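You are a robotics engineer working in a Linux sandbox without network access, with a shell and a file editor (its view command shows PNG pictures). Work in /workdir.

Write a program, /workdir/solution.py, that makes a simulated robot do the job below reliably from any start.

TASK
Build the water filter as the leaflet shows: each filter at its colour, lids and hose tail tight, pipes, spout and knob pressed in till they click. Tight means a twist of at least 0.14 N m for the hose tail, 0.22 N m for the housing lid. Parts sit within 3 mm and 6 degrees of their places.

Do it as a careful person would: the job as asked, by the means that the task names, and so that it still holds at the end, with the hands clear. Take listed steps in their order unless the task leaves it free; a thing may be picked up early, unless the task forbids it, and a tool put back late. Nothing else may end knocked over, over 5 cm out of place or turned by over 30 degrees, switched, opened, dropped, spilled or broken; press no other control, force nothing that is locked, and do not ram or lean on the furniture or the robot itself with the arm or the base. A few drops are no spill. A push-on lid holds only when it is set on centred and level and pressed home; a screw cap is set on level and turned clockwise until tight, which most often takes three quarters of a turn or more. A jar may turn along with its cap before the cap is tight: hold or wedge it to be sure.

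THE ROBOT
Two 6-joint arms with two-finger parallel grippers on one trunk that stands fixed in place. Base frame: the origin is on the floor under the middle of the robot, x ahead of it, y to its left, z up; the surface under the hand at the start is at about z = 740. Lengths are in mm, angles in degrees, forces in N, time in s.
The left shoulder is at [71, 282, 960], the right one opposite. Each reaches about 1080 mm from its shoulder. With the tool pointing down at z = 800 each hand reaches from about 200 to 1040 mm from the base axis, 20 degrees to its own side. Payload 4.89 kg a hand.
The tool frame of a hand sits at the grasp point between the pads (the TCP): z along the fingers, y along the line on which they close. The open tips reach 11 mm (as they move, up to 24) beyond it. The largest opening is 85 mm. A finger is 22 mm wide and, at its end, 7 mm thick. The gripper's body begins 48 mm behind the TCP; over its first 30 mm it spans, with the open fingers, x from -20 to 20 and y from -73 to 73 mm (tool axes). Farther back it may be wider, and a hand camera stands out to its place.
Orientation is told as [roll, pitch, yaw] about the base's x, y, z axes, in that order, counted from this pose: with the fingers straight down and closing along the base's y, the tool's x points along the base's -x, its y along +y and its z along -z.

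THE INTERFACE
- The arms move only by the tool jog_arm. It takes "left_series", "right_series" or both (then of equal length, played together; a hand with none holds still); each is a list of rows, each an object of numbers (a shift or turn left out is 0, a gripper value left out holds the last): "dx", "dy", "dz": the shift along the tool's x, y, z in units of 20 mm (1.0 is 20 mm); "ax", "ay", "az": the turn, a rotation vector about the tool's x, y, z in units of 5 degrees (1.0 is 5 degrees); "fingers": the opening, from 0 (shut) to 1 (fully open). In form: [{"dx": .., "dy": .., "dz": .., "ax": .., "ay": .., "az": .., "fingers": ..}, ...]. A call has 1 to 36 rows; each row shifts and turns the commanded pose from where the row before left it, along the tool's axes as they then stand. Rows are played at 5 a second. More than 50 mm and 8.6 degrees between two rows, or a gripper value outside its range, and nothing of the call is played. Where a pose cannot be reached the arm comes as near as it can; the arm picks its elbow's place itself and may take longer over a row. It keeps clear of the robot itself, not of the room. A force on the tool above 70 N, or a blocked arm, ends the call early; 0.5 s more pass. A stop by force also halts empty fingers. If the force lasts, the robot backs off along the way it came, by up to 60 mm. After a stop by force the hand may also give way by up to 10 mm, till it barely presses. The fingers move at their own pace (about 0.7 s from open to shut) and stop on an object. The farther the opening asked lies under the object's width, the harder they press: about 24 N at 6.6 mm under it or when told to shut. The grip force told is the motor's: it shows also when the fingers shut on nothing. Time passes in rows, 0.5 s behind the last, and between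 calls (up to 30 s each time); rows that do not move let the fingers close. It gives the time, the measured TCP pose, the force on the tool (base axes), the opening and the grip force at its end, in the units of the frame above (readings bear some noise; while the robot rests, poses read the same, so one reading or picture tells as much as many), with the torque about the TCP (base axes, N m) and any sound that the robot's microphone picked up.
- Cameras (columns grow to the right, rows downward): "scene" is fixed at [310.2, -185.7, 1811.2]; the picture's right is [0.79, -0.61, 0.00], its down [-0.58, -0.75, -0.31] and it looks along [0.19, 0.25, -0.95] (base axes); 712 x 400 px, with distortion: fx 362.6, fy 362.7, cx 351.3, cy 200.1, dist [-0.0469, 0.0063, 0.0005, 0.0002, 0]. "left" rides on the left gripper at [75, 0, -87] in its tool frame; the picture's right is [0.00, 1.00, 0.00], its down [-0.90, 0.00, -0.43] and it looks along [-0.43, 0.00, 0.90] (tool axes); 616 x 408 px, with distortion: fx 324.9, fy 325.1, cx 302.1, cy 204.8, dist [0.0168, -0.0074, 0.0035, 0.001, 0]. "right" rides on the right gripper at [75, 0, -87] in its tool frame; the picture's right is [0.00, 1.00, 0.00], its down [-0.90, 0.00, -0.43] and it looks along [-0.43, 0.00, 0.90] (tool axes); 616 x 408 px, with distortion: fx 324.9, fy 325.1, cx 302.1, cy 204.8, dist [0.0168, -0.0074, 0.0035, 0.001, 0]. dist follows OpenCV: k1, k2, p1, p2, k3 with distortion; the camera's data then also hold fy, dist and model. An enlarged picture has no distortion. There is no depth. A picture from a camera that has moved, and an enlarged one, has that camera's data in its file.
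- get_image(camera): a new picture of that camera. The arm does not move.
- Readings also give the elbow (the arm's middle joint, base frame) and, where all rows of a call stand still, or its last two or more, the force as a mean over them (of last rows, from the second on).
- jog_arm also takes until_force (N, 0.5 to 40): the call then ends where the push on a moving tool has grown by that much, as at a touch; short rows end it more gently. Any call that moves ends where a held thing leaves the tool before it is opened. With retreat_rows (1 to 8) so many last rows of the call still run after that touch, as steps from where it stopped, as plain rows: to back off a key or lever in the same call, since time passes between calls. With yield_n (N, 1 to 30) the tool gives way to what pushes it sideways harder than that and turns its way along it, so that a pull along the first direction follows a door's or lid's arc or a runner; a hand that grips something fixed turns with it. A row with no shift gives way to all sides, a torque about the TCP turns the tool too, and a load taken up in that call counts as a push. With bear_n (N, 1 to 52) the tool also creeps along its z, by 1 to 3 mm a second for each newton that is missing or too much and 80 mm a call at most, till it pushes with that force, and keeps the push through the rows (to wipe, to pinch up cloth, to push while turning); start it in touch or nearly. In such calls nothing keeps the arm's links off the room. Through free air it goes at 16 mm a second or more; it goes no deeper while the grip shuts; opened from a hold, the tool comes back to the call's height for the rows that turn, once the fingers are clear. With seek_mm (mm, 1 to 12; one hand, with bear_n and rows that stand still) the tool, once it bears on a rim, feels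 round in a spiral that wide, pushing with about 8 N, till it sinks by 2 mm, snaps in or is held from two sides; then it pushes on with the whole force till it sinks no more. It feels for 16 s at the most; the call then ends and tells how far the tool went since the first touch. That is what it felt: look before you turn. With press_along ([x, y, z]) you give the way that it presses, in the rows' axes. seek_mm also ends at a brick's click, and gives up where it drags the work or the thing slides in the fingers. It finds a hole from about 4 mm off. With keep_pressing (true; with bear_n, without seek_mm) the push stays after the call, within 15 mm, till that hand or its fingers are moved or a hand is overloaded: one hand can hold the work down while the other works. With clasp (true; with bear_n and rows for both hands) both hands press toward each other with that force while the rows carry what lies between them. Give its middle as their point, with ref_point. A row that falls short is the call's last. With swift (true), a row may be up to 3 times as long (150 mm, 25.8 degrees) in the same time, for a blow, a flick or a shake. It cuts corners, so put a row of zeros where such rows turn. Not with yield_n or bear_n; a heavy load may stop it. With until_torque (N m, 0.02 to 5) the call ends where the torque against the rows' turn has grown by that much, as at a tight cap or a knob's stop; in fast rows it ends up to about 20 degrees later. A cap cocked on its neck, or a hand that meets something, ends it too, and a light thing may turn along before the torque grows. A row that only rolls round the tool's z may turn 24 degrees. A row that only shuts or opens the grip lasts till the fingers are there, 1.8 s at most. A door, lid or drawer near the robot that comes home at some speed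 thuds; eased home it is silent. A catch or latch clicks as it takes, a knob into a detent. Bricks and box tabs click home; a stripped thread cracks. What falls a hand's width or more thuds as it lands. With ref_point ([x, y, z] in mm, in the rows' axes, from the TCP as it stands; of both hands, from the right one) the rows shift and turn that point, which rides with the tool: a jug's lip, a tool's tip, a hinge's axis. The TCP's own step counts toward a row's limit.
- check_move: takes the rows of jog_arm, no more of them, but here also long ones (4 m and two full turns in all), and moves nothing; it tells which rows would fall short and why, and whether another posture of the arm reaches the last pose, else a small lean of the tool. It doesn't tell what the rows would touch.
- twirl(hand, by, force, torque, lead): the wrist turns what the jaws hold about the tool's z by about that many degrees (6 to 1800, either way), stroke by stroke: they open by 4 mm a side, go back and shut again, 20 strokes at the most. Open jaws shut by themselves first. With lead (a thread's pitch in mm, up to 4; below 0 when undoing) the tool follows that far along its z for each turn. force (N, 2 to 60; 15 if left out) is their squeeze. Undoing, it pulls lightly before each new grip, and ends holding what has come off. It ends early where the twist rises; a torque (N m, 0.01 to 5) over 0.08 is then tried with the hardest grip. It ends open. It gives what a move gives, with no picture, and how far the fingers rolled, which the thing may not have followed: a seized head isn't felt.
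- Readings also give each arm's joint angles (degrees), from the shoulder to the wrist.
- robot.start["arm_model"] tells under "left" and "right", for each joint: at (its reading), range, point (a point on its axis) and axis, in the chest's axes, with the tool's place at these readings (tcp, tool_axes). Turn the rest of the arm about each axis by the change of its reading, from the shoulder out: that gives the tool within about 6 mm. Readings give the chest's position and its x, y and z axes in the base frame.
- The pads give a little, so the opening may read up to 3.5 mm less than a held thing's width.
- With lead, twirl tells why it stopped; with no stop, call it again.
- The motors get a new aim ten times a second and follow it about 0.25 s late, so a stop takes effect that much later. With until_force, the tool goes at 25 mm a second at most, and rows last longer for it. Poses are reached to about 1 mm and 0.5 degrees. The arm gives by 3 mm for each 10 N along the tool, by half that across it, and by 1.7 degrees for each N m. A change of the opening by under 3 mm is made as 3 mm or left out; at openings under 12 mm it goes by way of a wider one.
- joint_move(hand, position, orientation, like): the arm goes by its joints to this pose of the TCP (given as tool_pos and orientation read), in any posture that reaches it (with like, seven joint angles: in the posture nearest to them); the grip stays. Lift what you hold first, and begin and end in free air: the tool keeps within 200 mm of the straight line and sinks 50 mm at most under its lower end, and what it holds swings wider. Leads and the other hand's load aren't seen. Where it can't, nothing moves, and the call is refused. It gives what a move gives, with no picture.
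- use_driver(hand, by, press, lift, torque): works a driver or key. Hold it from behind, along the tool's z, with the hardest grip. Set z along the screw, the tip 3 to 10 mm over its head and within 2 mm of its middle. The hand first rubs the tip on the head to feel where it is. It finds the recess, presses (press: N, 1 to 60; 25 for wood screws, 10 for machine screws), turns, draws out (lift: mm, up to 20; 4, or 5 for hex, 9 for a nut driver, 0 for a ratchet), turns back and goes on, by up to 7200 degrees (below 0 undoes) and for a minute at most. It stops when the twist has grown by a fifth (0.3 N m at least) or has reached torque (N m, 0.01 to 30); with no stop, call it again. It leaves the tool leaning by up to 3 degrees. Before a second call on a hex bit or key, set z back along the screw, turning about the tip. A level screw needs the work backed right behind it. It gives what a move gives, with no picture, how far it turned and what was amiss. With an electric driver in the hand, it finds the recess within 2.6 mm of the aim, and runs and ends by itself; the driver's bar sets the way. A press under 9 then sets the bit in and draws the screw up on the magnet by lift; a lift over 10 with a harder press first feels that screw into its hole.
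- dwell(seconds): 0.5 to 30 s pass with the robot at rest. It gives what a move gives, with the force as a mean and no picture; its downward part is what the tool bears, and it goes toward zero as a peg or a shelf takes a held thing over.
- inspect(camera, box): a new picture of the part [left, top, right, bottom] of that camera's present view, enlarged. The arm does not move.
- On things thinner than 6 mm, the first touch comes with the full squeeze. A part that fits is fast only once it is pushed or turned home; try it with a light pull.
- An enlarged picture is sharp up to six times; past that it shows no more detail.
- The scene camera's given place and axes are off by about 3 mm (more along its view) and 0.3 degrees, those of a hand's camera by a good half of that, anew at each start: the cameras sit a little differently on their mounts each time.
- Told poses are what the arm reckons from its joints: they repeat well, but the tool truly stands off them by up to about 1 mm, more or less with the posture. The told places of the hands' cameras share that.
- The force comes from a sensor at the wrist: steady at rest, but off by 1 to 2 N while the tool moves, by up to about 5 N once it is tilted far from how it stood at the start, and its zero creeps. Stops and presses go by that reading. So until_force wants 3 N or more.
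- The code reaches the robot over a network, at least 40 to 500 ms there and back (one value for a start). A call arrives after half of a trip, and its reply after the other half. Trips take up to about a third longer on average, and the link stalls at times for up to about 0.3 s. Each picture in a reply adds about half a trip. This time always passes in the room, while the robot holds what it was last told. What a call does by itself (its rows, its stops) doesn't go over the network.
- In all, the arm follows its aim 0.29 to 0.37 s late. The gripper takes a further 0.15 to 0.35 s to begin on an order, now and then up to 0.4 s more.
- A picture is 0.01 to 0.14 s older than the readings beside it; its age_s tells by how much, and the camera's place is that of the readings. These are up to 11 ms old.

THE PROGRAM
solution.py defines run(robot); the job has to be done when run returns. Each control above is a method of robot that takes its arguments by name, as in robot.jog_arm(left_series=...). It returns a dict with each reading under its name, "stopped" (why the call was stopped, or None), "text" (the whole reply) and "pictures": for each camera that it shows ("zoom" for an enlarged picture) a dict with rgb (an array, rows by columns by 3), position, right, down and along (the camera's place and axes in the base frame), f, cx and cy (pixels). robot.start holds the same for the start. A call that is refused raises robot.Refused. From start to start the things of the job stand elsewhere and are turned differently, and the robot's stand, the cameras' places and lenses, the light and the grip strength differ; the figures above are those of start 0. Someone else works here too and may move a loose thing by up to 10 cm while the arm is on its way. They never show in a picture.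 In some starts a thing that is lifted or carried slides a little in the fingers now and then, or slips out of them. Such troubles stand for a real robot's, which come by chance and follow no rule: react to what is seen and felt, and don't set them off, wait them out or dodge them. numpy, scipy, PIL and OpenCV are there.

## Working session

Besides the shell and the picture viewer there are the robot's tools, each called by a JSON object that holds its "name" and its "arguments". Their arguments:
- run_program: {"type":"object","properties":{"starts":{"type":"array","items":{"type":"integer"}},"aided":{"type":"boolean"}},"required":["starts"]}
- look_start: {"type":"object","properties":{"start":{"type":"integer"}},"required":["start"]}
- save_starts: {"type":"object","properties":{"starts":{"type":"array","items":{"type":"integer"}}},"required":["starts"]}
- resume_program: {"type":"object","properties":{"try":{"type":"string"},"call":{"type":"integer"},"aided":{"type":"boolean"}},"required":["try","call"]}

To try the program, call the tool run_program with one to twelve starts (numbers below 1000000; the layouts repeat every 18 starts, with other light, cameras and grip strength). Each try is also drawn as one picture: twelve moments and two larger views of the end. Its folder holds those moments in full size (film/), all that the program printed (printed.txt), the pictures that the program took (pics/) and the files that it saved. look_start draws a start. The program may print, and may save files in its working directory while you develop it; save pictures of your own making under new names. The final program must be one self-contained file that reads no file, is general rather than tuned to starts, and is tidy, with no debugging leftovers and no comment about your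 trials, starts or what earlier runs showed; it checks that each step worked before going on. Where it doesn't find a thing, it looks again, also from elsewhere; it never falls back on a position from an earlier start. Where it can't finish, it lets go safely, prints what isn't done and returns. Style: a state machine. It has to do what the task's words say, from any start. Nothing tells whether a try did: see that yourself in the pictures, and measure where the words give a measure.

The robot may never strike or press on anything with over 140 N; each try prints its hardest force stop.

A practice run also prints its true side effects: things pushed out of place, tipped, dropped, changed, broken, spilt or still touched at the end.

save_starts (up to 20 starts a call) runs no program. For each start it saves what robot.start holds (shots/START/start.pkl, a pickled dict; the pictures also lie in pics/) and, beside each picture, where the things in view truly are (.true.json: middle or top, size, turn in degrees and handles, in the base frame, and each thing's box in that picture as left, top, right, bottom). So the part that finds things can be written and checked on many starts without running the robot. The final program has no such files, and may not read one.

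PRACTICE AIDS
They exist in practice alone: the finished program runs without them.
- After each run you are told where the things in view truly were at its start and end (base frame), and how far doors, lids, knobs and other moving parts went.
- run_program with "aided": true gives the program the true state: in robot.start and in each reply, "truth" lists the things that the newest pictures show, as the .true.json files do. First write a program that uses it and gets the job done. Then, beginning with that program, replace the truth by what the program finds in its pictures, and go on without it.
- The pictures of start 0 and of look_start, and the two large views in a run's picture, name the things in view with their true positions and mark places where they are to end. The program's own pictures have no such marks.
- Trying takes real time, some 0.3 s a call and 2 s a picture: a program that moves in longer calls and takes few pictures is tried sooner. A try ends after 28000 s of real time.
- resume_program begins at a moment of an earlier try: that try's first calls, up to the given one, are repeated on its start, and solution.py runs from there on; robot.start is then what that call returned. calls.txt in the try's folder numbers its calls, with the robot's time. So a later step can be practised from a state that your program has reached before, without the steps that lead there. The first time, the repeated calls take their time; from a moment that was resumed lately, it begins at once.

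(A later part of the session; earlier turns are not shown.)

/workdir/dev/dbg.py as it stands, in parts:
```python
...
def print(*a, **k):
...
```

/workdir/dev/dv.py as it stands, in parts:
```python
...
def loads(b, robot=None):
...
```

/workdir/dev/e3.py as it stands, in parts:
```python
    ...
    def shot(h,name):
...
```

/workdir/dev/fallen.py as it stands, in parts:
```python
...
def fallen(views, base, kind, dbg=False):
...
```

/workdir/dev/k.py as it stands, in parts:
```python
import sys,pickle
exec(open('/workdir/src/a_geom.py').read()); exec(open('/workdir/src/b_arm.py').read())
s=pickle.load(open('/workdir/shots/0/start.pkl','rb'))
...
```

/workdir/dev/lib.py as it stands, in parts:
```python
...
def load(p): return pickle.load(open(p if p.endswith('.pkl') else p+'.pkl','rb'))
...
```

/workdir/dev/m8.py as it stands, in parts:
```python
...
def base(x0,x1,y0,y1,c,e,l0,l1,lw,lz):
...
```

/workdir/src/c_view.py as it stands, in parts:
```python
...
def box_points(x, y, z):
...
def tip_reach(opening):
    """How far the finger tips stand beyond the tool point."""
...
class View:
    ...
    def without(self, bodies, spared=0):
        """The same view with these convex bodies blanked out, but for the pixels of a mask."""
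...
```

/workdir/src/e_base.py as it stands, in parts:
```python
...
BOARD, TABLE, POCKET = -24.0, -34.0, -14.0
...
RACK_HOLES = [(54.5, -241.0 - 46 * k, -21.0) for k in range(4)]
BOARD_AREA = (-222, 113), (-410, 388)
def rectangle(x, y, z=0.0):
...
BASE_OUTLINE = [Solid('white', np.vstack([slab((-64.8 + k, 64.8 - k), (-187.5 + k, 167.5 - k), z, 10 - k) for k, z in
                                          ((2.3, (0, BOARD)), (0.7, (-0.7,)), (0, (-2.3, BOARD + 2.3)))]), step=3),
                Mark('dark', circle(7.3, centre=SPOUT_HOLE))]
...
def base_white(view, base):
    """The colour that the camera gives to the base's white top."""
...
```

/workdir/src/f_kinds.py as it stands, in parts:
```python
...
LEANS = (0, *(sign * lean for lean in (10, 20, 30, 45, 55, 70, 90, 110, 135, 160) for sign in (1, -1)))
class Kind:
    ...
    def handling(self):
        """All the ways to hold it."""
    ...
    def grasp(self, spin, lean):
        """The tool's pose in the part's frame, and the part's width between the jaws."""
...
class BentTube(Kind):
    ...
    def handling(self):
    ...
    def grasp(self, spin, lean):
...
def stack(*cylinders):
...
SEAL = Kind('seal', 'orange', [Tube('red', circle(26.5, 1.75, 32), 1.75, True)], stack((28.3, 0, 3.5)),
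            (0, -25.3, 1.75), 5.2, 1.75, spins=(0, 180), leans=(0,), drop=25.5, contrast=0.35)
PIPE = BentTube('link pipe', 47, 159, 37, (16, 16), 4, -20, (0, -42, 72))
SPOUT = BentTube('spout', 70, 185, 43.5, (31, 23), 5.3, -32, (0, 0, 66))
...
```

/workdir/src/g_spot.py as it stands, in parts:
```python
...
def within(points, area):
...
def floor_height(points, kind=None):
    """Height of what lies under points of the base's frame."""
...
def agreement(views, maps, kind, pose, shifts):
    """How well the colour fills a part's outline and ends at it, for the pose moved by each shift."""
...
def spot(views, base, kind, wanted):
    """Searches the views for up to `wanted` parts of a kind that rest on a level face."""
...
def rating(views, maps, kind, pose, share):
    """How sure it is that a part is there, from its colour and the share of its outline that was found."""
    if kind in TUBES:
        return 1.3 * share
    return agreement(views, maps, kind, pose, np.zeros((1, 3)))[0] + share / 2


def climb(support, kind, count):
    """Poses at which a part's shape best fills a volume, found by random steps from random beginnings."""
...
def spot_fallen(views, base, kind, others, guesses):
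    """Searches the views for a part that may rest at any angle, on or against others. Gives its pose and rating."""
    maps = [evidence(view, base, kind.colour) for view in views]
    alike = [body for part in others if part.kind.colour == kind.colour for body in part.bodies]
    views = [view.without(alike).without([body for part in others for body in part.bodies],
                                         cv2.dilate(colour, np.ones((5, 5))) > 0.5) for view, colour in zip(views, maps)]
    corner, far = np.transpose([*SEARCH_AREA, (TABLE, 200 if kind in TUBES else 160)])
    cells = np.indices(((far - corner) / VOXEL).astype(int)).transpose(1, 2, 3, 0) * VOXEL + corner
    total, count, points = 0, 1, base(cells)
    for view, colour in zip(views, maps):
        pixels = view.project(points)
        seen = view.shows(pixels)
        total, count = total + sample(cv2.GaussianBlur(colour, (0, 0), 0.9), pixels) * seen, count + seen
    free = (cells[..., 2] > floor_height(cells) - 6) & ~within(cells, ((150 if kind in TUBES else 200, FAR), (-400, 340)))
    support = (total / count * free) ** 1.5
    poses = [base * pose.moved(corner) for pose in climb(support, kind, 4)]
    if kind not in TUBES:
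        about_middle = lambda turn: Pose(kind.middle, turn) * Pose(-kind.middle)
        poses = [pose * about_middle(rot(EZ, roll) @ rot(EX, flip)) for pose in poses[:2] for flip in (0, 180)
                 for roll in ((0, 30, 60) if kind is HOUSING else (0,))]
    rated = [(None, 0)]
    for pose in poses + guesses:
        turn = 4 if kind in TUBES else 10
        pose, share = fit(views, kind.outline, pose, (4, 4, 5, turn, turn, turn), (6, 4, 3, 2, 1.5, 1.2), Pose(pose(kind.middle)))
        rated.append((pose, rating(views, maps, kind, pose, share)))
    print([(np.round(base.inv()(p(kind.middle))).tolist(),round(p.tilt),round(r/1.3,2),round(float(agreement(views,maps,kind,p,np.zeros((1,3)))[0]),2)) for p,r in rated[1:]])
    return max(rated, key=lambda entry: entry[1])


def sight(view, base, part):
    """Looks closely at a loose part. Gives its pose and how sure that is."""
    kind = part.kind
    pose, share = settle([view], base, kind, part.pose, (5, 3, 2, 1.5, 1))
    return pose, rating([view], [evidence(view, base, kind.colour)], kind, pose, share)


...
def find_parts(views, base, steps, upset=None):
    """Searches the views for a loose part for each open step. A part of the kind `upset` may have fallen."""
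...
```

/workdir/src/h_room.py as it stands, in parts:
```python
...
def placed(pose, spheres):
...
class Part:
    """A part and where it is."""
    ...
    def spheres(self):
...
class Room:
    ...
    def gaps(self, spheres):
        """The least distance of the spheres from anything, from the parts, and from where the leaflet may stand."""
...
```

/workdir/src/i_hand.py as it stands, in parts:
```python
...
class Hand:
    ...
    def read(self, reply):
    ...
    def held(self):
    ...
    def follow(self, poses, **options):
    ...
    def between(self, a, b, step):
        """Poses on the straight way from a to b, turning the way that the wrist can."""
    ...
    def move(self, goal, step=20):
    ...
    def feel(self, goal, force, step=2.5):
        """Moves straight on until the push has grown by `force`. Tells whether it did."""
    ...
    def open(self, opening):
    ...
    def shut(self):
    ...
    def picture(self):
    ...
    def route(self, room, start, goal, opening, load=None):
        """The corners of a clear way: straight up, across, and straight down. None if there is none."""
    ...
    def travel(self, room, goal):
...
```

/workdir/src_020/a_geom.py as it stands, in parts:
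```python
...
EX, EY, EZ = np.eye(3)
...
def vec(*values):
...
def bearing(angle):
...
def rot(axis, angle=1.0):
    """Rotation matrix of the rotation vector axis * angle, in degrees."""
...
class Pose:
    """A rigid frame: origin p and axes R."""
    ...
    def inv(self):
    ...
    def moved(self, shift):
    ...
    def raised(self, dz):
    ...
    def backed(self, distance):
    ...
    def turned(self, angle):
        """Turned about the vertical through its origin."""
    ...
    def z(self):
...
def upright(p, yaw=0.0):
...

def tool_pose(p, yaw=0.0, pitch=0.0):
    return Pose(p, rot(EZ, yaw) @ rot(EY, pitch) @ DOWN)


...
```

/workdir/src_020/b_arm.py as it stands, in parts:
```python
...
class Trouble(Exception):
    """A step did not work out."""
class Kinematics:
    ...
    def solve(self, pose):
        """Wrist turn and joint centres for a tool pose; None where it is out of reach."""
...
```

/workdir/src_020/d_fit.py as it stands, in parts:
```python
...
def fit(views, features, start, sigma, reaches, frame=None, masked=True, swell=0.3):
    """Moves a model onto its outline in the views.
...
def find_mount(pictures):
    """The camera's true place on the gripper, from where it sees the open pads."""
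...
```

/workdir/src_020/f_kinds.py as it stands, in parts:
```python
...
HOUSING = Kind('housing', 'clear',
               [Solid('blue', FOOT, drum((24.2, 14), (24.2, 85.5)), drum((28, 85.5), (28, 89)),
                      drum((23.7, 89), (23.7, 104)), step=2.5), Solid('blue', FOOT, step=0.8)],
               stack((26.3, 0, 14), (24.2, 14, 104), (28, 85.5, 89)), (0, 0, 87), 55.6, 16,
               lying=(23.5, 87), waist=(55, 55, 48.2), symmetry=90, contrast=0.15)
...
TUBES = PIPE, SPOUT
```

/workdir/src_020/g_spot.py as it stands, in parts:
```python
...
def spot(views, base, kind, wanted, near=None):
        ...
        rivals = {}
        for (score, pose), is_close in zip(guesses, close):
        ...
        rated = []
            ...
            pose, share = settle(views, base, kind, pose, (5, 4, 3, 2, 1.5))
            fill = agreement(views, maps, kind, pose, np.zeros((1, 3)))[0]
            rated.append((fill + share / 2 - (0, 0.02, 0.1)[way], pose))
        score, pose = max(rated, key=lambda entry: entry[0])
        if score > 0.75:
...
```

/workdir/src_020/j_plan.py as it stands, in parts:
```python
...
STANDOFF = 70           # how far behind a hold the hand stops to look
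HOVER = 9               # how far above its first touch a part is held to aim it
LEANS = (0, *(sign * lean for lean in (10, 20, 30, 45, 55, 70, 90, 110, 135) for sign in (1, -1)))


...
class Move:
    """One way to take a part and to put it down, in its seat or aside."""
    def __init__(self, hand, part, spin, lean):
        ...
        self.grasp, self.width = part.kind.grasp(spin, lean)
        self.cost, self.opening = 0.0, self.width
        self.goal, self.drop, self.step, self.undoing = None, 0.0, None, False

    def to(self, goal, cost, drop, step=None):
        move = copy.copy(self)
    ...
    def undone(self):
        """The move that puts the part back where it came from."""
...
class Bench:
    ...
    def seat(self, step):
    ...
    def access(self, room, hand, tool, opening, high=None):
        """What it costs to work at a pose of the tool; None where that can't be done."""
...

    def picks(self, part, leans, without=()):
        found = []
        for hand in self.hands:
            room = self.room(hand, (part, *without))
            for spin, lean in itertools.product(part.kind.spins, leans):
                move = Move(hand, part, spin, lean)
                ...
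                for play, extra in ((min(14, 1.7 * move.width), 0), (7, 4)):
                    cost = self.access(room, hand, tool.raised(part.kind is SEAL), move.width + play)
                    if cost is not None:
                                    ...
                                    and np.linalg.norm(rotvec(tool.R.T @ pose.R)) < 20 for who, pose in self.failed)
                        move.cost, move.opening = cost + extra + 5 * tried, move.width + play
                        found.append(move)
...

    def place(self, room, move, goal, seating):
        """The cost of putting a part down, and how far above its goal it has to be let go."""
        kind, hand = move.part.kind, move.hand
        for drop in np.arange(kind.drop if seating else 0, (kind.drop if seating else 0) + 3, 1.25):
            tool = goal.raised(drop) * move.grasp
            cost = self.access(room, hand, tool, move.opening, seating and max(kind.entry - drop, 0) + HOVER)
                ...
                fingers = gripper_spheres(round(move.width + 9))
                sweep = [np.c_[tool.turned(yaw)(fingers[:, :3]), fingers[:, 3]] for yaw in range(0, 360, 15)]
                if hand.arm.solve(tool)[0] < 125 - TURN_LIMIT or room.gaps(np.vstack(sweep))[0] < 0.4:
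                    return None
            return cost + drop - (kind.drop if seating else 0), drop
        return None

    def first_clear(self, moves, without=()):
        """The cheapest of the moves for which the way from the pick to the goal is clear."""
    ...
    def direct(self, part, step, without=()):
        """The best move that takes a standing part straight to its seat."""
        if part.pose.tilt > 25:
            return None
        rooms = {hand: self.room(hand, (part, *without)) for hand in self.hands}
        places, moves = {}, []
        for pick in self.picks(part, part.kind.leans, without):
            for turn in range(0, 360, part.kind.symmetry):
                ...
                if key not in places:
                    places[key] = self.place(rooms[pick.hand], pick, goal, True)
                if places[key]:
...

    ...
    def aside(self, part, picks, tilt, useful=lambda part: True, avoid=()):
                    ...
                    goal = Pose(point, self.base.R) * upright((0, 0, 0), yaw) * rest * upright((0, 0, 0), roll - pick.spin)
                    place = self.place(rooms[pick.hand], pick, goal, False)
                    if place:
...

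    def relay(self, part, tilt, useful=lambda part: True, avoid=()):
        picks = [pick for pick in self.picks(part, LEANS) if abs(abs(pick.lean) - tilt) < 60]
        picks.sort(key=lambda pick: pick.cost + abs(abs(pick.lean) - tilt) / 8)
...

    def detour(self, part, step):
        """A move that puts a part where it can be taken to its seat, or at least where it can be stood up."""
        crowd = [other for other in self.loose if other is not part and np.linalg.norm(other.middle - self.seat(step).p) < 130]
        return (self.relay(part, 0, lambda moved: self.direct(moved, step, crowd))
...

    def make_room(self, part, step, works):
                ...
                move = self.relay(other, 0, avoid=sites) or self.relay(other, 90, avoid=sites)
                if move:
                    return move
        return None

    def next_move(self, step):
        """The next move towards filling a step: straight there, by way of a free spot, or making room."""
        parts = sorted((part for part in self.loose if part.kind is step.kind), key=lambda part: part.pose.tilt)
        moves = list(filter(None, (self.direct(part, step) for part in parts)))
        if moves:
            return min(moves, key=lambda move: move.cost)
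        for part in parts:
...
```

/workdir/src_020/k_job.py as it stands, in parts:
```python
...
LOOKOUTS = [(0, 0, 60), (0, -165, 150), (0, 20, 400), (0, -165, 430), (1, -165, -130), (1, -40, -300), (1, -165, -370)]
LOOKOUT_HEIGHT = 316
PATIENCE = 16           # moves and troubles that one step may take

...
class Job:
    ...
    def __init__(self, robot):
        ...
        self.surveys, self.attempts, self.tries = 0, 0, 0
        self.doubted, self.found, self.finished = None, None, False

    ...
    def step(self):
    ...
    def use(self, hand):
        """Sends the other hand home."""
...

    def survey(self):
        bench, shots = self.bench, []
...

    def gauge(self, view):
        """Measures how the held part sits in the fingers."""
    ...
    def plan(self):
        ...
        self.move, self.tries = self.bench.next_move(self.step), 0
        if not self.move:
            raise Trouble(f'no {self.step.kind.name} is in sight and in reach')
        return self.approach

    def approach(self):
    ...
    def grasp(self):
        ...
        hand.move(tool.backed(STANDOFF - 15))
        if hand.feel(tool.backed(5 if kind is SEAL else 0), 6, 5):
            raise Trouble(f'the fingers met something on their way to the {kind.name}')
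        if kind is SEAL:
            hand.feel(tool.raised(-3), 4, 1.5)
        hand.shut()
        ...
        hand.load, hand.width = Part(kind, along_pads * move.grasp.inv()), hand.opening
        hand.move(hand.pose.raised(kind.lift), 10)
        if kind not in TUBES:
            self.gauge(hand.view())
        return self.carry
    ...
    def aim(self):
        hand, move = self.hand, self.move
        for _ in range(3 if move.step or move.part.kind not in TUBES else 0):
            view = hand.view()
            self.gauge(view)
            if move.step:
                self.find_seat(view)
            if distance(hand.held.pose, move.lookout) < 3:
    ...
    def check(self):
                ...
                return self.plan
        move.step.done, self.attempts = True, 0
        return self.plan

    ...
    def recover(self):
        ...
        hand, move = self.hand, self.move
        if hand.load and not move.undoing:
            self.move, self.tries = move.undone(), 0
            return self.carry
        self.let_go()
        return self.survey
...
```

```bash
cd /workdir; python3 - <<'E'
p='src/g_spot.py'; s=open(p).read()
old=s[s.index("    poses = [base * pose.moved(corner)"):s.index("def sight(")]
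new='''    poses = [base * pose.moved(corner) for pose in climb(support, kind, 4)]
    if kind not in TUBES:
        poses = [pose * about(kind.middle, rot(EZ, roll) @ rot(EX, flip)) for pose in poses[:2] for flip in (0, 180)
                 for roll in ((0, 30, 60) if kind is HOUSING else (0,))]

    def refine(pose):
        pose, share = fit(views, kind.outline, pose, (4, 4, 5, 7, 7, 7), (6, 4, 3, 2, 1.5, 1.2), Pose(pose(kind.middle)))
        return pose, rating(views, maps, kind, pose, share)

    rated, dice = [refine(pose) for pose in poses + guesses], np.random.default_rng(0)
    for _ in range(20):
        best = max(rated, key=lambda entry: entry[1])[0]
        rated.append(refine(best * about(dice.choice(kind.skin), rot(dice.normal(0, 900 / kind.size, 3).clip(-15, 15)))))
    print([(np.round(base.inv()(p(kind.middle))).tolist(),round(p.tilt),round(float(r),2)) for p,r in rated]) #DBG
    return max(rated, key=lambda entry: entry[1])


'''
s=s.replace(old,new)
s=s.replace('''    if kind in TUBES:
        return 1.3 * share
    return agreement(views, maps, kind, pose, np.zeros((1, 3)))[0] + share / 2
''','''    fill = agreement(views, maps, kind, pose, np.zeros((1, 3)))[0]
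    return 0.68 * (fill + share) if kind in TUBES else fill + share / 2
''')
open(p,'w').write(s)
p='src/a_geom.py'; s=open(p).read()
s=s.replace('''def tool_pose(''','''def about(point, R):
    """The turn R about a point."""
    return Pose(point - R @ point, R)


def tool_pose(''')
open(p,'w').write(s)
E
python3 dev/p12.py 020 | cut -c1-900
```

```text
[([23.0, 88.0, 68.0], 13, 0.72), ([44.0, 82.0, 76.0], 35, 0.59), ([7.0, 90.0, 66.0], 6, 0.71), ([113.0, -156.0, -10.0], 80, 0.61), ([24.0, 87.0, 68.0], 6, 0.5), ([20.0, 87.0, 67.0], 11, 0.68), ([23.0, 88.0, 67.0], 13, 0.71), ([24.0, 83.0, 68.0], 14, 0.55), ([35.0, 87.0, 72.0], 25, 0.56), ([22.0, 82.0, 67.0], 13, 0.6), ([16.0, 88.0, 66.0], 7, 0.79), ([18.0, 91.0, 67.0], 3, 0.35), ([13.0, 88.0, 66.0], 11, 0.55), ([23.0, 88.0, 68.0], 13, 0.71), ([11.0, 89.0, 66.0], 5, 0.74), ([16.0, 85.0, 66.0], 6, 0.77), ([21.0, 87.0, 69.0], 16, 0.39), ([16.0, 88.0, 66.0], 7, 0.79), ([2.0, 98.0, 69.0], 12, 0.5), ([23.0, 88.0, 68.0], 13, 0.72), ([23.0, 88.0, 68.0], 13, 0.71), ([23.0, 88.0, 68.0], 13, 0.71), ([23.0, 88.0, 67.0], 13, 0.72), ([16.0, 87.0, 66.0], 7, 0.79), ([11.0, 89.0, 66.0], 5, 0.75)]
link pipe 5.7 [16. 88. 66.] 7 0.79
[([110.0, -68.0, 2.0], 90, 0.68), ([112.0, -3.0, 3.0], 91, 0.71), ([110.0, -24.0, 3.0], 91, 0.67), ([124.0, -73.0, -41.0], 87, 0.73), ([125.0, -76.0, -43.0], 89, 0.73), ([125.0, -77.0, -43.0], 89, 0.73), ([120.0, -76.0, -40.0], 92, 0.48), ([125.0, -76.0, -42.0], 90, 0.74), ([120.0, -76.0, -39.0], 91, 0.47), ([125.0, -77.0, -43.0], 89, 0.74), ([127.0, -80.0, -48.0], 98, 0.54), ([125.0, -76.0, -43.0], 89, 0.73), ([125.0, -77.0, -42.0], 89, 0.74), ([125.0, -77.0, -43.0], 89, 0.73), ([125.0, -79.0, -42.0], 89, 0.73), ([124.0, -82.0, -43.0], 89, 0.72), ([125.0, -78.0, -42.0], 89, 0.73), ([133.0, -76.0, -51.0], 88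, 0.36), ([125.0, -79.0, -42.0], 89, 0.73), ([125.0, -76.0, -42.0], 90, 0.73), ([125.0, -76.0, -42.0], 89, 0.73), ([125.0, -79.0, -42.0], 89, 0.73), ([125.0, -77.0, -42.0], 89, 0.73), ([130.0, -76.0, -45.0], 78, 0.57)]
  world [596.2   7.3 840.6] [[597.0, 6.0, 844.0], [611.0, -367.0, 835.0]] absent: 0.74
[([-27.0, -107.0, 0.0], 93, 0.95), ([-27.0, -107.0, 1.0], 94, 0.96), ([-26.0, -126.0, 15.0], 107, 0.51), ([-29.0, -114.0, 17.0], 108, 0.57), ([23.0, 2.0, 62.0], 0, 0.28), ([-27.0, -107.0, 0.0], 94, 0.95), ([-27.0, -107.0, 0.0], 94, 0.95), ([-26.0, -111.0, 0.0], 94, 0.72), ([-26.0, -118.0, 11.0], 103, 0.58), ([-26.0, -110.0, -3.0], 92, 0.75), ([-28.0, -102.0, -2.0], 91, 0.7), ([-27.0, -107.0, 0.0], 94, 0.96), ([-27.0, -107.0, 0.0], 94, 0.95), ([-27.0, -107.0, 1.0], 94, 0.96), ([-27.0, -107.0, 0.0], 94, 0.95), ([-26.0, -108.0, -4.0], 90, 0.8), ([-27.0, -107.0, 1.0], 94, 0.96), ([-27.0, -106.0, 2.0], 95, 0.88), ([-33.0, -93.0, 1.0], 92, 0.55), ([-27.0, -107.0, 1.0], 94, 0.96), ([-27.0, -107.0, 1.0], 94, 0.96), ([-27.0, -107.0, 1.0], 94, 0.96), ([-26.0, -110.0, -2.0], 92, 0.75), ([-27.0, -107.0, 1.0], 94, 0.96), ([-29.0, -102.0, 4.0], 96, 0.67)]
link pipe 5.5 [ -27. -107.    1.] 94 0.96
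[([110.0, -73.0, 1.0], 91, 0.68), ([110.0, -29.0, 0.0], 91, 0.68), ([110.0, -32.0, 1.0], 91, 0.66), ([110.0, -20.0, 1.0], 91, 0.65), ([110.0, -69.0, 1.0], 91, 0.69), ([113.0, -67.0, 2.0], 91, 0.7), ([114.0, -63.0, -0.0], 89, 0.68), ([114.0, -63.0, -6.0], 82, 0.57), ([114.0, -63.0, -0.0], 89, 0.68), ([112.0, -67.0, 2.0], 91, 0.7), ([115.0, -63.0, -9.0], 102, 0.61), ([113.0, -67.0, 2.0], 91, 0.7), ([113.0, -69.0, 2.0], 91, 0.7), ([113.0, -67.0, 2.0], 91, 0.7), ([113.0, -66.0, 2.0], 91, 0.69), ([113.0, -75.0, -2.0], 90, 0.35), ([112.0, -63.0, 1.0], 91, 0.7), ([108.0, -67.0, 3.0], 92, 0.4), ([114.0, -70.0, -6.0], 82, 0.57), ([114.0, -63.0, -6.0], 82, 0.57), ([114.0, -63.0, -6.0], 82, 0.57), ([113.0, -67.0, 2.0], 90, 0.7), ([113.0, -67.0, 2.0], 91, 0.7), ([111.0, -58.0, -6.0], 83, 0.54)]
  world [ 553.1 -187.1  774.7] [[597.0, 6.0, 844.0], [551.0, -188.0, 774.0]] absent: 0.7
[([-26.0, -229.0, -19.0], 90, 1.18), ([-22.0, -219.0, 1.0], 90, 0.94), ([-29.0, -221.0, 1.0], 108, 0.66), ([-26.0, -217.0, -9.0], 99, 0.61), ([23.0, -87.0, 66.0], 2, 0.28), ([-26.0, -229.0, -19.0], 90, 1.18), ([-26.0, -229.0, -19.0], 90, 1.18), ([-26.0, -229.0, -18.0], 91, 1.16), ([-26.0, -215.0, -16.0], 93, 0.56), ([-26.0, -229.0, -19.0], 90, 1.18), ([-27.0, -232.0, -19.0], 90, 0.81), ([-26.0, -229.0, -19.0], 90, 1.18), ([-26.0, -229.0, -19.0], 90, 1.18), ([-26.0, -226.0, -19.0], 90, 0.7), ([-26.0, -229.0, -19.0], 90, 1.18), ([-26.0, -229.0, -19.0], 90, 1.18), ([-26.0, -229.0, -19.0], 90, 1.17), ([-26.0, -229.0, -19.0], 90, 1.18), ([-29.0, -236.0, -29.0], 82, 0.57), ([-26.0, -225.0, -22.0], 88, 0.63), ([-26.0, -224.0, -25.0], 86, 0.59), ([-26.0, -220.0, -20.0], 90, 0.54), ([-27.0, -225.0, -9.0], 99, 0.72), ([-26.0, -229.0, -19.0], 90, 1.18), ([-26.0, -229.0, -19.0], 90, 1.18)]
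link pipe 5.3 [ -26. -229.  -19.] 90 1.18
[([-34.0, -159.0, 72.0], 161, 0.41), ([-26.0, -159.0, 71.0], 161, 0.43), ([-17.0, -144.0, 71.0], 157, 0.49), ([-37.0, -139.0, 61.0], 145, 0.52), ([-40.0, -140.0, 61.0], 144, 0.48), ([-40.0, -136.0, 59.0], 142, 0.49), ([-33.0, -133.0, 54.0], 141, 0.51), ([-24.0, -127.0, 53.0], 139, 0.5), ([-36.0, -133.0, 58.0], 141, 0.48), ([-41.0, -142.0, 61.0], 145, 0.49), ([-36.0, -138.0, 61.0], 146, 0.52), ([-40.0, -137.0, 68.0], 142, 0.42), ([-32.0, -135.0, 60.0], 145, 0.47), ([-40.0, -139.0, 60.0], 143, 0.49), ([-37.0, -134.0, 59.0], 142, 0.48), ([-33.0, -135.0, 59.0], 150, 0.35), ([-35.0, -142.0, 62.0], 149, 0.53), ([-44.0, -159.0, 63.0], 153, 0.43), ([-30.0, -138.0, 61.0], 148, 0.47), ([-27.0, -140.0, 62.0], 152, 0.43), ([-30.0, -138.0, 61.0], 149, 0.48), ([-35.0, -132.0, 63.0], 145, 0.42), ([-35.0, -142.0, 62.0], 149, 0.52), ([-34.0, -148.0, 71.0], 151, 0.51)]
  world [ 553.8 -309.1  755.5] [[597.0, 6.0, 844.0], [551.0, -188.0, 774.0]] absent: 0.53
[([-51.0, -206.0, -10.0], 90, 1.0), ([-51.0, -204.0, -3.0], 93, 0.89), ([-47.0, -208.0, 6.0], 90, 0.89), ([-51.0, -206.0, -11.0], 90, 1.0), ([11.0, -151.0, 77.0], 1, 0.25), ([-51.0, -206.0, -10.0], 90, 1.0), ([-51.0, -206.0, -11.0], 90, 1.0), ([-49.0, -208.0, -15.0], 86, 0.83), ([-48.0, -216.0, -9.0], 90, 0.55), ([-51.0, -206.0, -10.0], 90, 0.99), ([-52.0, -200.0, -12.0], 89, 0.62), ([-51.0, -206.0, -10.0], 90, 1.0), ([-51.0, -206.0, -10.0], 90, 1.0), ([-49.0, -209.0, -7.0], 91, 0.68), ([-51.0, -206.0, -10.0], 90, 1.01), ([-51.0, -206.0, -11.0], 90, 1.0), ([-50.0, -207.0, -10.0], 95, 0.7), ([-51.0, -206.0, -9.0], 90, 0.99), ([-56.0, -192.0, -1.0], 96, 0.45), ([-49.0, -209.0, -7.0], 91, 0.67), ([-49.0, -210.0, -8.0], 90, 0.65), ([-49.0, -210.0, -8.0], 90, 0.66), ([-49.0, -210.0, -10.0], 90, 0.65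), ([-51.0, -206.0, -10.0], 90, 1.0), ([-51.0, -206.0, -8.0], 91, 0.99)]
spout 6.5 [ -51. -206.  -10.] 90 1.01
[([109.0, -13.0, 15.0], 92, 0.66), ([-27.0, -89.0, -1.0], 93, 0.57), ([109.0, -21.0, 15.0], 92, 0.68), ([-27.0, -83.0, -3.0], 81, 0.56), ([109.0, -20.0, 15.0], 93, 0.68), ([106.0, -23.0, 15.0], 93, 0.65), ([108.0, -18.0, 4.0], 86, 0.37), ([112.0, -21.0, -1.0], 81, 0.5), ([106.0, -16.0, 7.0], 95, 0.35), ([109.0, -18.0, 16.0], 93, 0.66), ([112.0, -22.0, 6.0], 102, 0.49), ([110.0, -17.0, 15.0], 92, 0.67), ([109.0, -18.0, 15.0], 92, 0.68), ([109.0, -20.0, 16.0], 93, 0.66), ([108.0, -22.0, 4.0], 83, 0.52), ([112.0, -17.0, 7.0], 82, 0.49), ([110.0, -18.0, 15.0], 92, 0.63), ([111.0, -19.0, 24.0], 111, 0.36), ([110.0, -18.0, 15.0], 92, 0.68), ([115.0, -24.0, 9.0], 82, 0.5), ([109.0, -22.0, 15.0], 92, 0.67), ([107.0, -21.0, 14.0], 92, 0.68), ([114.0, -19.0, -4.0], 90, 0.44), ([110.0, -23.0, 16.0], 90, 0.6)]
  world [ 529.4 -285.8  763.8] [[597.0, 6.0, 844.0], [551.0, -188.0, 774.0]] absent: 0.68
```

View /workdir/dev/v.png

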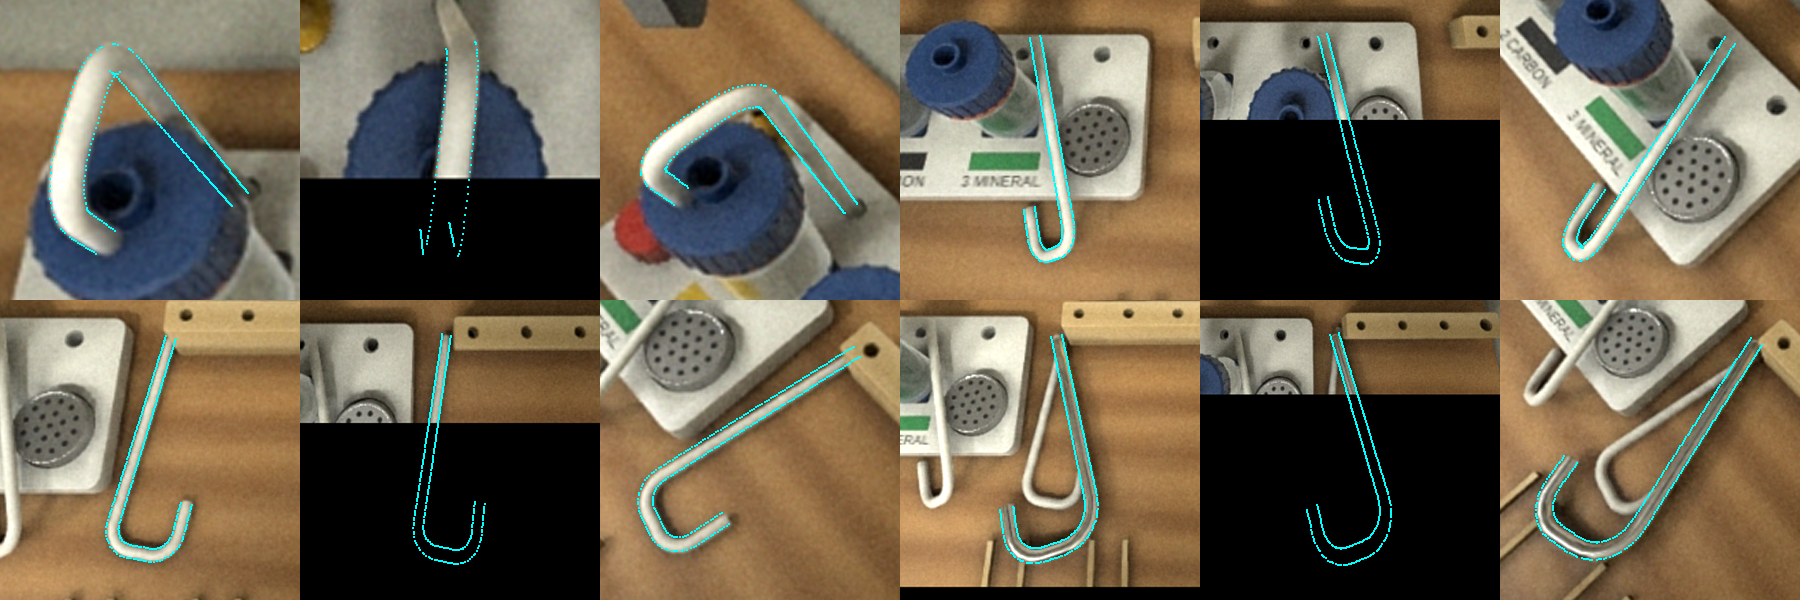

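```bash
cd /workdir; sed -i '/#DBG/d' src/g_spot.py; python3 - <<'E'
p='src/g_spot.py'; s=open(p).read()
s=s.replace('''    alike = [body for part in others if part.kind.colour == kind.colour for body in part.bodies]
''','''    alike = [body for part in others if part.kind.colour == kind.colour for body in part.bodies]
    if kind in TUBES:
        rim = rectangle(*BOARD_AREA)
        alike += [base(box_points((-6, 6), (-6, 6), (TABLE, BOARD)) + ends[:, None]).reshape(-1, 3)
                  for ends in np.stack([rim, np.roll(rim, 1, 0)], 1)]
''')
s=s.replace('''    return max(rated, key=lambda entry: entry[1])


def sight(''','''    pose, rated = max(rated, key=lambda entry: entry[1])
    return pose * about(kind.middle, rot(EX, 180 * (kind is SEAL and pose.tilt > 90))), rated


def sight(''')
s=s.replace("    rated, dice = [refine(pose) for pose in poses + guesses]","    rated, dice = [refine(pose) for pose in poses + guesses]")
open(p,'w').write(s)

p='src/f_kinds.py'; s=open(p).read()
s=s.replace("spins=(0, 180), leans=(0,), drop=25.5","leans=(0,), drop=25.5")
open(p,'w').write(s)

p='src/j_plan.py'; s=open(p).read()
s=s.replace('''LEANS = (0, *(sign * lean for lean in (10, 20, 30, 45, 55, 70, 90, 110, 135) for sign in (1, -1)))
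''','''RACK_DROP = 20          # how far above the floor of the rack a tube is let go
''')
s=s.replace('''        self.cost, self.opening = 0.0, self.width
''','''        self.cost, self.opening = 0.0, self.width
        self.by_leg = part.kind in TUBES and (spin, lean) not in part.kind.seating
        self.gropes = self.by_leg or part.kind is SEAL      # the finger tips feel for what the part lies on
''')
s=s.replace('''    def picks(self, part, leans, without=()):
        found = []
''','''    def picks(self, part, ways, without=()):
        """The ways in which a part can be taken, the best first."""
        found, ways = [], list(ways)
''')
s=s.replace("for spin, lean in itertools.product(part.kind.spins, leans):","for spin, lean in ways:")
s=s.replace("tool.raised(part.kind is SEAL), move.width + play)","tool.raised(1.5 * move.gropes), move.width + play)")
s=s.replace("move.cost, move.opening = cost + extra + 5 * tried, move.width + play","move.cost = cost + extra + 5 * tried + 3 * (part.kind is SEAL and spin != 0)\n                        move.opening = move.width + play")
s=s.replace('''    def place(self, room, move, goal, seating):
        """The cost of putting a part down, and how far above its goal it has to be let go."""
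        kind, hand = move.part.kind, move.hand
        for drop in np.arange(kind.drop if seating else 0, (kind.drop if seating else 0) + 3, 1.25):
''','''    def place(self, room, move, goal, least, seating=False):
        """The cost of putting a part down, and how far above its goal, by `least` or more, it has to be let go."""
        kind, hand = move.part.kind, move.hand
        for drop in np.arange(least, least + 3, 1.25):
''')
s=s.replace('''                sweep = [np.c_[tool.turned(yaw)(fingers[:, :3]), fingers[:, 3]] for yaw in range(0, 360, 15)]''','''                sweep = [placed(tool.turned(yaw), fingers) for yaw in range(0, 360, 15)]''')
s=s.replace("return cost + drop - (kind.drop if seating else 0), drop","return cost + drop - least, drop")
s=s.replace('''        """The best move that takes a standing part straight to its seat."""
        if part.pose.tilt > 25:
''','''        """The best move that takes a part straight to its seat."""
        if part.pose.tilt > 60:
''')
s=s.replace("self.picks(part, part.kind.leans, without)","self.picks(part, part.kind.seating, without)")
s=s.replace("self.place(rooms[pick.hand], pick, goal, True)","self.place(rooms[pick.hand], pick, goal, part.kind.drop, True)")
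s=s.replace("self.place(rooms[pick.hand], pick, goal, False)","self.place(rooms[pick.hand], pick, goal, 0)")
s=s.replace("self.picks(part, LEANS)","self.picks(part, part.kind.handling())")
s=s.replace('''    def detour(self, part, step):
        """A move that puts a part where it can be taken to its seat, or at least where it can be stood up."""
''','''    def rack(self, part, step):
        """The best move that stands a fallen tube in a free hole of the rack."""
        picks, moves = self.picks(part, part.kind.handling())[:16], []
        rooms = {hand: self.room(hand, (part,)) for hand in self.hands}
        for hole, yaw in itertools.product(RACK_HOLES[3:] if part.kind is SPOUT else RACK_HOLES[:3], range(0, 360, 30)):
            stood = Part(part.kind, self.base * upright(hole, yaw))
            onward = picks and rooms[self.hands[0]].gaps(stood.spheres)[1] > 3 and self.direct(stood, step, (part,))
            for pick in picks if onward else ():
                place = self.place(rooms[pick.hand], pick, stood.pose, RACK_DROP)
                if place:
                    moves.append(pick.to(stood.pose, place[0] + onward.cost, place[1]))
        return self.first_clear(moves)

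    def detour(self, part, step):
        """A move that puts a part where it can be taken to its seat, or at least where it can be stood up."""
        if part.kind in TUBES:
            return self.rack(part, step)
''')
s=s.replace('''        parts = sorted((part for part in self.loose if part.kind is step.kind), key=lambda part: part.pose.tilt)
        moves = list(filter(None, (self.direct(part, step) for part in parts)))
''','''        parts = sorted((part for part in self.loose if part.kind is step.kind), key=lambda part: part.pose.tilt)
        parts = [part for part in parts if self.in_the_way(part)][:1] or parts
        moves = list(filter(None, (self.direct(part, step) for part in parts)))
''')
s=s.replace('''    def next_move(self, step):''','''    def in_the_way(self, part):
        """Whether a loose part has come to lie on the filter, or is a tube that has fallen."""
        if part.kind in TUBES and part.pose.tilt > 10:
            return True
        return within(self.base.inv()(part.middle), ((-65, 65), (-187, 167)))

    def next_move(self, step):''')
s+='''
    def drag(self, part):
        """The hand, its pose and the shift with which a finger tip on a wedged part best draws it into the open."""
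        skin, best = part.pose(part.kind.skin), None
        high = skin[skin[:, 2] > skin[:, 2].max() - 4 - part.kind.size / 10]
        for hand in self.hands:
            room = self.room(hand, (part,))
            shifts = [45 * bearing(angle) for angle in range(0, 360, 30)]
            gains = [sum(min(room.gaps(part.spheres + (*shift * t + 9 * EZ, 0))[0], 20) for t in (0.3, 0.6, 1))
                     + min(room.gaps(part.spheres + (*shift, 0))[1], 40) - (self.base.inv()(part.middle + shift)[0] + 120) ** 2 / 1500
                     for shift in shifts]
            for point, yaw, k in itertools.product(high, range(-90, 90, 30), np.argsort(gains)[-3:]):
                tool = tool_pose(point + EZ * tip_reach(0), yaw)
                costs = [self.access(room, hand, pose, 0) for pose in (tool, tool.moved(shifts[k]))]
                if None not in costs:
                    cost = sum(costs) + np.linalg.norm((point - part.middle)[:2]) / 10 - gains[k]
                    if not best or cost < best[0]:
                        best = cost, hand, tool, shifts[k]
        return best and best[1:]
'''
open(p,'w').write(s)

p='src/k_job.py'; s=open(p).read()
s=s.replace('''LOOKOUT_HEIGHT = 316
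''','''CLOSER_LOOKS = [(-90, -130, 0), (-90, 130, 0), (50, 0, 0), (-170, 0, 0)]       # round the place of a mishap
LOOKOUT_HEIGHT = 316
''')
s=s.replace("self.doubted, self.found, self.finished = None, None, False","self.doubted, self.found, self.mishap, self.finished = None, None, None, False")
old=s[s.index("    def survey(self):"):s.index("    def gauge(self")]
new='''    def lookouts(self):
        """The hands and their poses from which to look over the bench, a little elsewhere each time."""
        shift = 35 * bearing(140 * self.surveys) * (self.surveys > 0) + EZ * LOOKOUT_HEIGHT
        spots = list(LOOKOUTS)
        if self.mishap:
            x, y, _ = self.bench.base.inv()(self.mishap.middle)
            spots += [(int(y + dy < 0), x + dx, y + dy) for dx, dy, _ in CLOSER_LOOKS]
        spots.sort(key=lambda spot: (self.hands[spot[0]] is not self.hand, abs(spot[2])))
        return [(self.hands[index], tool_pose(self.bench.base(vec(x, y, 0) + shift))) for index, x, y in spots]

    def survey(self):
        bench, shots = self.bench, []
        for hand, goal in self.lookouts():
            if hand.route(bench.room(hand), hand.home, goal, 85):
                self.use(hand).open(85)
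                hand.travel(bench.room(hand), goal)
                shots.append((hand, hand.picture(), hand.pose))
        if not self.surveys:
            for hand in self.hands:
                own = [shot[1:] for shot in shots if shot[0] is hand]
                hand.mount = find_mount([picture for picture, _ in own])[0]
            hand.white = base_white(hand.view(*own[0]), bench.base)
        self.surveys += 1
        views = [hand.view(picture, tool) for hand, picture, tool in shots]
        built = [body for part in bench.parts(bench.loose) for body in part.bodies]
        base, share = fit([view.without(built) for view in views], BASE_OUTLINE, bench.base,
                          (5, 5, 3, 0, 0, 2), (5, 3, 2, 1.5))
        if share > 0.5:
            bench.base = base
        bench.loose = find_parts(views, bench.base, bench.steps, self.mishap and self.mishap.kind)
        return self.plan

'''
s=s.replace(old,new).replace("[(-90, -130, 0), (-90, 130, 0), (50, 0, 0), (-170, 0, 0)]","[(-90, -130), (-90, 130), (50, 0), (-170, 0)]").replace("for dx, dy, _ in CLOSER_LOOKS","for dx, dy in CLOSER_LOOKS")
s=s.replace('''        if kind in TUBES:
            pose, share = fit([view], kind.in_hand''','''        if self.move.by_leg:
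            pose, share = fit([view], kind.outline + kind.in_hand[:1], held.pose, (1.5, 0.3, 2, 0.7, 3, 5),
                              (9, 6, 4, 2.5, 1.5, 1), held.pose * upright(kind.neck, self.move.spin))
        elif kind in TUBES:
            pose, share = fit([view], kind.in_hand''')
s=s.replace('''        if not self.move:
            raise Trouble(f'no {self.step.kind.name} is in sight and in reach')
        return self.approach
''','''        return self.approach if self.move else self.dislodge

    def dislodge(self):
        """Drags a part that the fingers can't get round into the open."""
        kind = self.step.kind
        parts = sorted((part for part in self.bench.loose if part.kind is kind), key=self.bench.in_the_way)
        way = parts and self.bench.drag(parts[-1])
        if not way:
            raise Trouble(f'no {kind.name} is in sight and in reach')
        hand, tool, shift = way
        self.mishap = parts[-1]
        self.use(hand).shut()
        hand.travel(self.bench.room(hand), tool.raised(30))
        if hand.feel(tool.raised(-10), 3):
            hand.follow(hand.between(hand.pose, hand.pose.moved(shift), 3), bear_n=3)
        hand.move(tool.moved(shift).raised(STANDOFF))
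        return self.survey
''')
s=s.replace('''        if hand.feel(tool.backed(5 if kind is SEAL else 0), 6, 5):
            raise Trouble(f'the fingers met something on their way to the {kind.name}')
        if kind is SEAL:
''','''        if hand.feel(tool.backed(5 * move.gropes), 6, 5):
            raise Trouble(f'the fingers met something on their way to the {kind.name}')
        if move.gropes:
''')
s=s.replace('''        hand.move(hand.pose.raised(kind.lift), 10)
        if kind not in TUBES:
''','''        hand.move(hand.pose.raised(kind.lift), 10)
        if kind not in TUBES or move.by_leg:
''')
s=s.replace('''        for _ in range(3 if move.step or move.part.kind not in TUBES else 0):
            view = hand.view()
            self.gauge(view)
            if move.step:
''','''        for _ in range(0 if move.undoing and move.part.kind in TUBES else 3):
            view = hand.view()
            self.gauge(view)
            if move.step or move.by_leg:
''')
s=s.replace('''        move.step.done, self.attempts = True, 0
''','''        move.step.done, self.attempts, self.mishap = True, 0, None
''')
s=s.replace('''        if hand.load and not move.undoing:
            self.move, self.tries = move.undone(), 0
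            return self.carry
''','''        if move:
            self.mishap = Part(move.part.kind, hand.pose * move.grasp.inv())
        if hand.load and not move.undoing:
            self.move, self.tries = move.undone(), 0
            return self.carry
''')
open(p,'w').write(s)
E
cat > dev/t11.py <<'E'
# planner on synthetic fallen tubes
exec(open('/workdir/dev/dv.py').read())
rng=np.random.default_rng(int(sys.argv[1]))
for trial in range(int(sys.argv[2])):
    r,n=[('017_start237','s319'),('017_start248','s341'),('017_start235','s352')][trial%3]
    j=loads(load(f'/workdir/runs/{r}/{n}_plan')[2]); b=j.bench
    k=rng.integers(4); tubes=sorted([p for p in b.loose if p.kind in TUBES],key=lambda p:-p.pose.p[1])
    for i in range(k): b.steps[15+i].done=True
    b.loose=tubes[k+1:]; kind=tubes[k].kind
    for h in j.hands: h.pose=h.home
    while True:
        yaw=180+rng.normal(0,35); y=rng.uniform(-460,-190); x=rng.uniform(-10,60); face=rng.choice((90,-90))
        pose=upright((x,y,0),yaw)*Pose(R=rot(EY,90)@rot(EZ,face)); z=floor_height(pose(kind.skin)).max()
        part=Part(kind,b.base*pose.raised(z+kind.width/2))
        if z<0 and b.room(j.hands[0]).gaps(part.spheres*(1,1,1,0)+(0,0,1,0))[0]>0: break
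    b.loose.append(part); t=time.time(); m=b.next_move(j.step)
    print(r[-3:],k,kind.name,round(x),round(y),round(yaw),face,'->',m and (m.hand.side,m.spin,m.lean,round(m.cost,1),np.round(b.base.inv()(m.goal.p)).tolist(),round(m.goal.yaw)),round(time.time()-t,1),flush=True)
E
python3 dev/t11.py 0 24
```

```text
237 3 spout -9 -449 175 -90 -> None 0.1
248 0 link pipe -1 -452 216 90 -> None 0.1
235 0 link pipe 17 -294 192 -90 -> None 0.3
237 1 link pipe 36 -275 148 -90 -> ('right', 270, 45, np.float64(21.3), [54.0, -241.0, -21.0], -30) 0.9
248 3 spout 41 -424 173 -90 -> ('right', 255, 45, np.float64(25.6), [55.0, -379.0, -21.0], -60) 0.3
235 3 spout 30 -363 207 90 -> ('right', 90, 45, np.float64(24.0), [54.0, -379.0, -21.0], -30) 0.3
237 1 link pipe 17 -369 227 90 -> ('right', 285, -55, np.float64(21.4), [54.0, -241.0, -21.0], 30) 0.7
248 3 spout -4 -292 231 90 -> None 0.1
235 3 spout 22 -419 135 90 -> ('right', 90, 45, np.float64(23.6), [54.0, -379.0, -21.0], -30) 0.3
237 3 spout 18 -446 139 -90 -> ('right', 270, 55, np.float64(24.8), [54.0, -379.0, -21.0], -60) 0.3
248 3 spout 11 -303 241 90 -> None 0.1
235 3 spout 16 -206 235 -90 -> ('right', 90, -45, np.float64(24.3), [54.0, -379.0, -21.0], -60) 0.3
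237 2 link pipe 41 -429 202 -90 -> ('right', 90, -55, np.float64(21.4), [54.0, -241.0, -21.0], -60) 0.7
248 3 spout 50 -456 239 90 -> None 0.1
235 3 spout 58 -420 154 90 -> ('right', 90, 45, np.float64(23.5), [54.0, -379.0, -21.0], -30) 0.3
237 3 spout 28 -388 215 -90 -> None 0.1
248 2 link pipe 41 -449 135 90 -> ('right', 90, 55, np.float64(20.7), [54.0, -241.0, -21.0], 0) 0.7
235 0 link pipe 14 -442 230 90 -> None 0.1
237 0 link pipe 8 -308 208 90 -> None 0.0
248 1 link pipe -1 -399 175 90 -> ('right', 90, 55, np.float64(20.7), [54.0, -241.0, -21.0], 0) 0.7
235 3 spout 19 -382 143 90 -> ('right', 90, 45, np.float64(23.6), [54.0, -379.0, -21.0], -30) 0.3
237 3 spout 36 -439 152 -90 -> None 0.2
248 1 link pipe 20 -357 191 -90 -> ('right', 270, 45, np.float64(21.4), [54.0, -241.0, -21.0], -30) 0.7
235 1 link pipe 42 -210 201 -90 -> ('right', 90, -55, np.float64(22.2), [54.0, -241.0, -21.0], -60) 0.7
```

```bash
cd /workdir; cat >> dev/t11.py <<'E'
    if not m:
        print('   picks',[(p.hand.side[0],p.spin,p.lean) for p in b.picks(part,kind.handling())])
        for h in j.hands:
            room=b.room(h,(part,))
            for way in kind.handling():
                mv=Move(h,part,*way); tool=(part.pose*mv.grasp).raised(1.5)
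                if tool.z[2]<-0.45 and abs(tool.R[2,1])<0.1:
                    s=h.arm.solve(tool); sp=h.spheres(tool,mv.width+7)
                    print('     ',h.side,way,s and round(s[0]),None if sp is None else np.round(room.gaps(sp),1),h.spheres(tool.backed(70),20) is not None)
E
python3 dev/t11.py 0 8
```

```text
237 3 spout -9 -449 175 -90 -> None 0.0
   picks []
      left (90, -30) None None False
      left (90, -45) None None False
      left (90, -55) None None False
      left (270, 30) None None False
      left (270, 45) None None False
      left (270, 55) None None False
      right (90, -30) None None False
      right (90, -45) None None False
      right (90, -55) None None False
      right (270, 30) None None False
      right (270, 45) None None False
      right (270, 55) None None False
248 0 link pipe -1 -452 216 90 -> None 0.1
   picks []
      left (90, 45) None None False
      left (90, 55) None None False
      left (270, -45) None None False
      left (270, -55) None None False
      right (90, 45) 87 [-94.2 207.  267. ] True
      right (90, 55) 82 [-85.7 185.1 262.7] True
      right (270, -45) -93 [-94.2 174.2 267. ] True
      right (270, -55) -98 [-85.7 147.  262.7] True
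235 0 link pipe 17 -294 192 -90 -> None 0.3
   picks [('l', 270, 45), ('l', 90, -45)]
      left (90, -45) -109 [  2.5  81.8 239.7] True
      left (90, -55) -110 [  2.5  51.  235.4] True
      left (270, 45) 71 [  2.5  81.8 239.7] True
      left (270, 55) 70 [  2.5  51.  235.4] True
      right (90, -45) None None False
      right (90, -55) -145 [  2.5  79.2 235.4] False
      right (270, 45) None None False
      right (270, 55) 35 [  2.5 115.1 235.4] False
237 1 link pipe 36 -275 148 -90 -> ('right', 270, 45, np.float64(21.3), [54.0, -241.0, -21.0], -30) 0.9
248 3 spout 41 -424 173 -90 -> ('right', 255, 45, np.float64(25.6), [55.0, -379.0, -21.0], -60) 0.3
235 3 spout 30 -363 207 90 -> ('right', 90, 45, np.float64(24.0), [54.0, -379.0, -21.0], -30) 0.2
237 1 link pipe 17 -369 227 90 -> ('right', 285, -55, np.float64(21.4), [54.0, -241.0, -21.0], 30) 0.7
248 3 spout -4 -292 231 90 -> None 0.1
   picks []
      left (90, 30) None None False
      left (90, 45) None None False
      left (90, 55) None None False
      left (270, -30) None None False
      left (270, -45) None None False
      left (270, -55) None None False
      right (90, 30) 104 [-58.9 233.2 221.7] True
      right (90, 45) 92 [-37.6 225.  214.9] True
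      right (90, 55) 86 [-21.5 221.5 211.8] True
      right (270, -30) -76 [-58.9 233.2 221.7] True
      right (270, -45) -88 [-37.6 225.  214.9] True
      right (270, -55) -94 [-21.5 221.5 211.8] True
```

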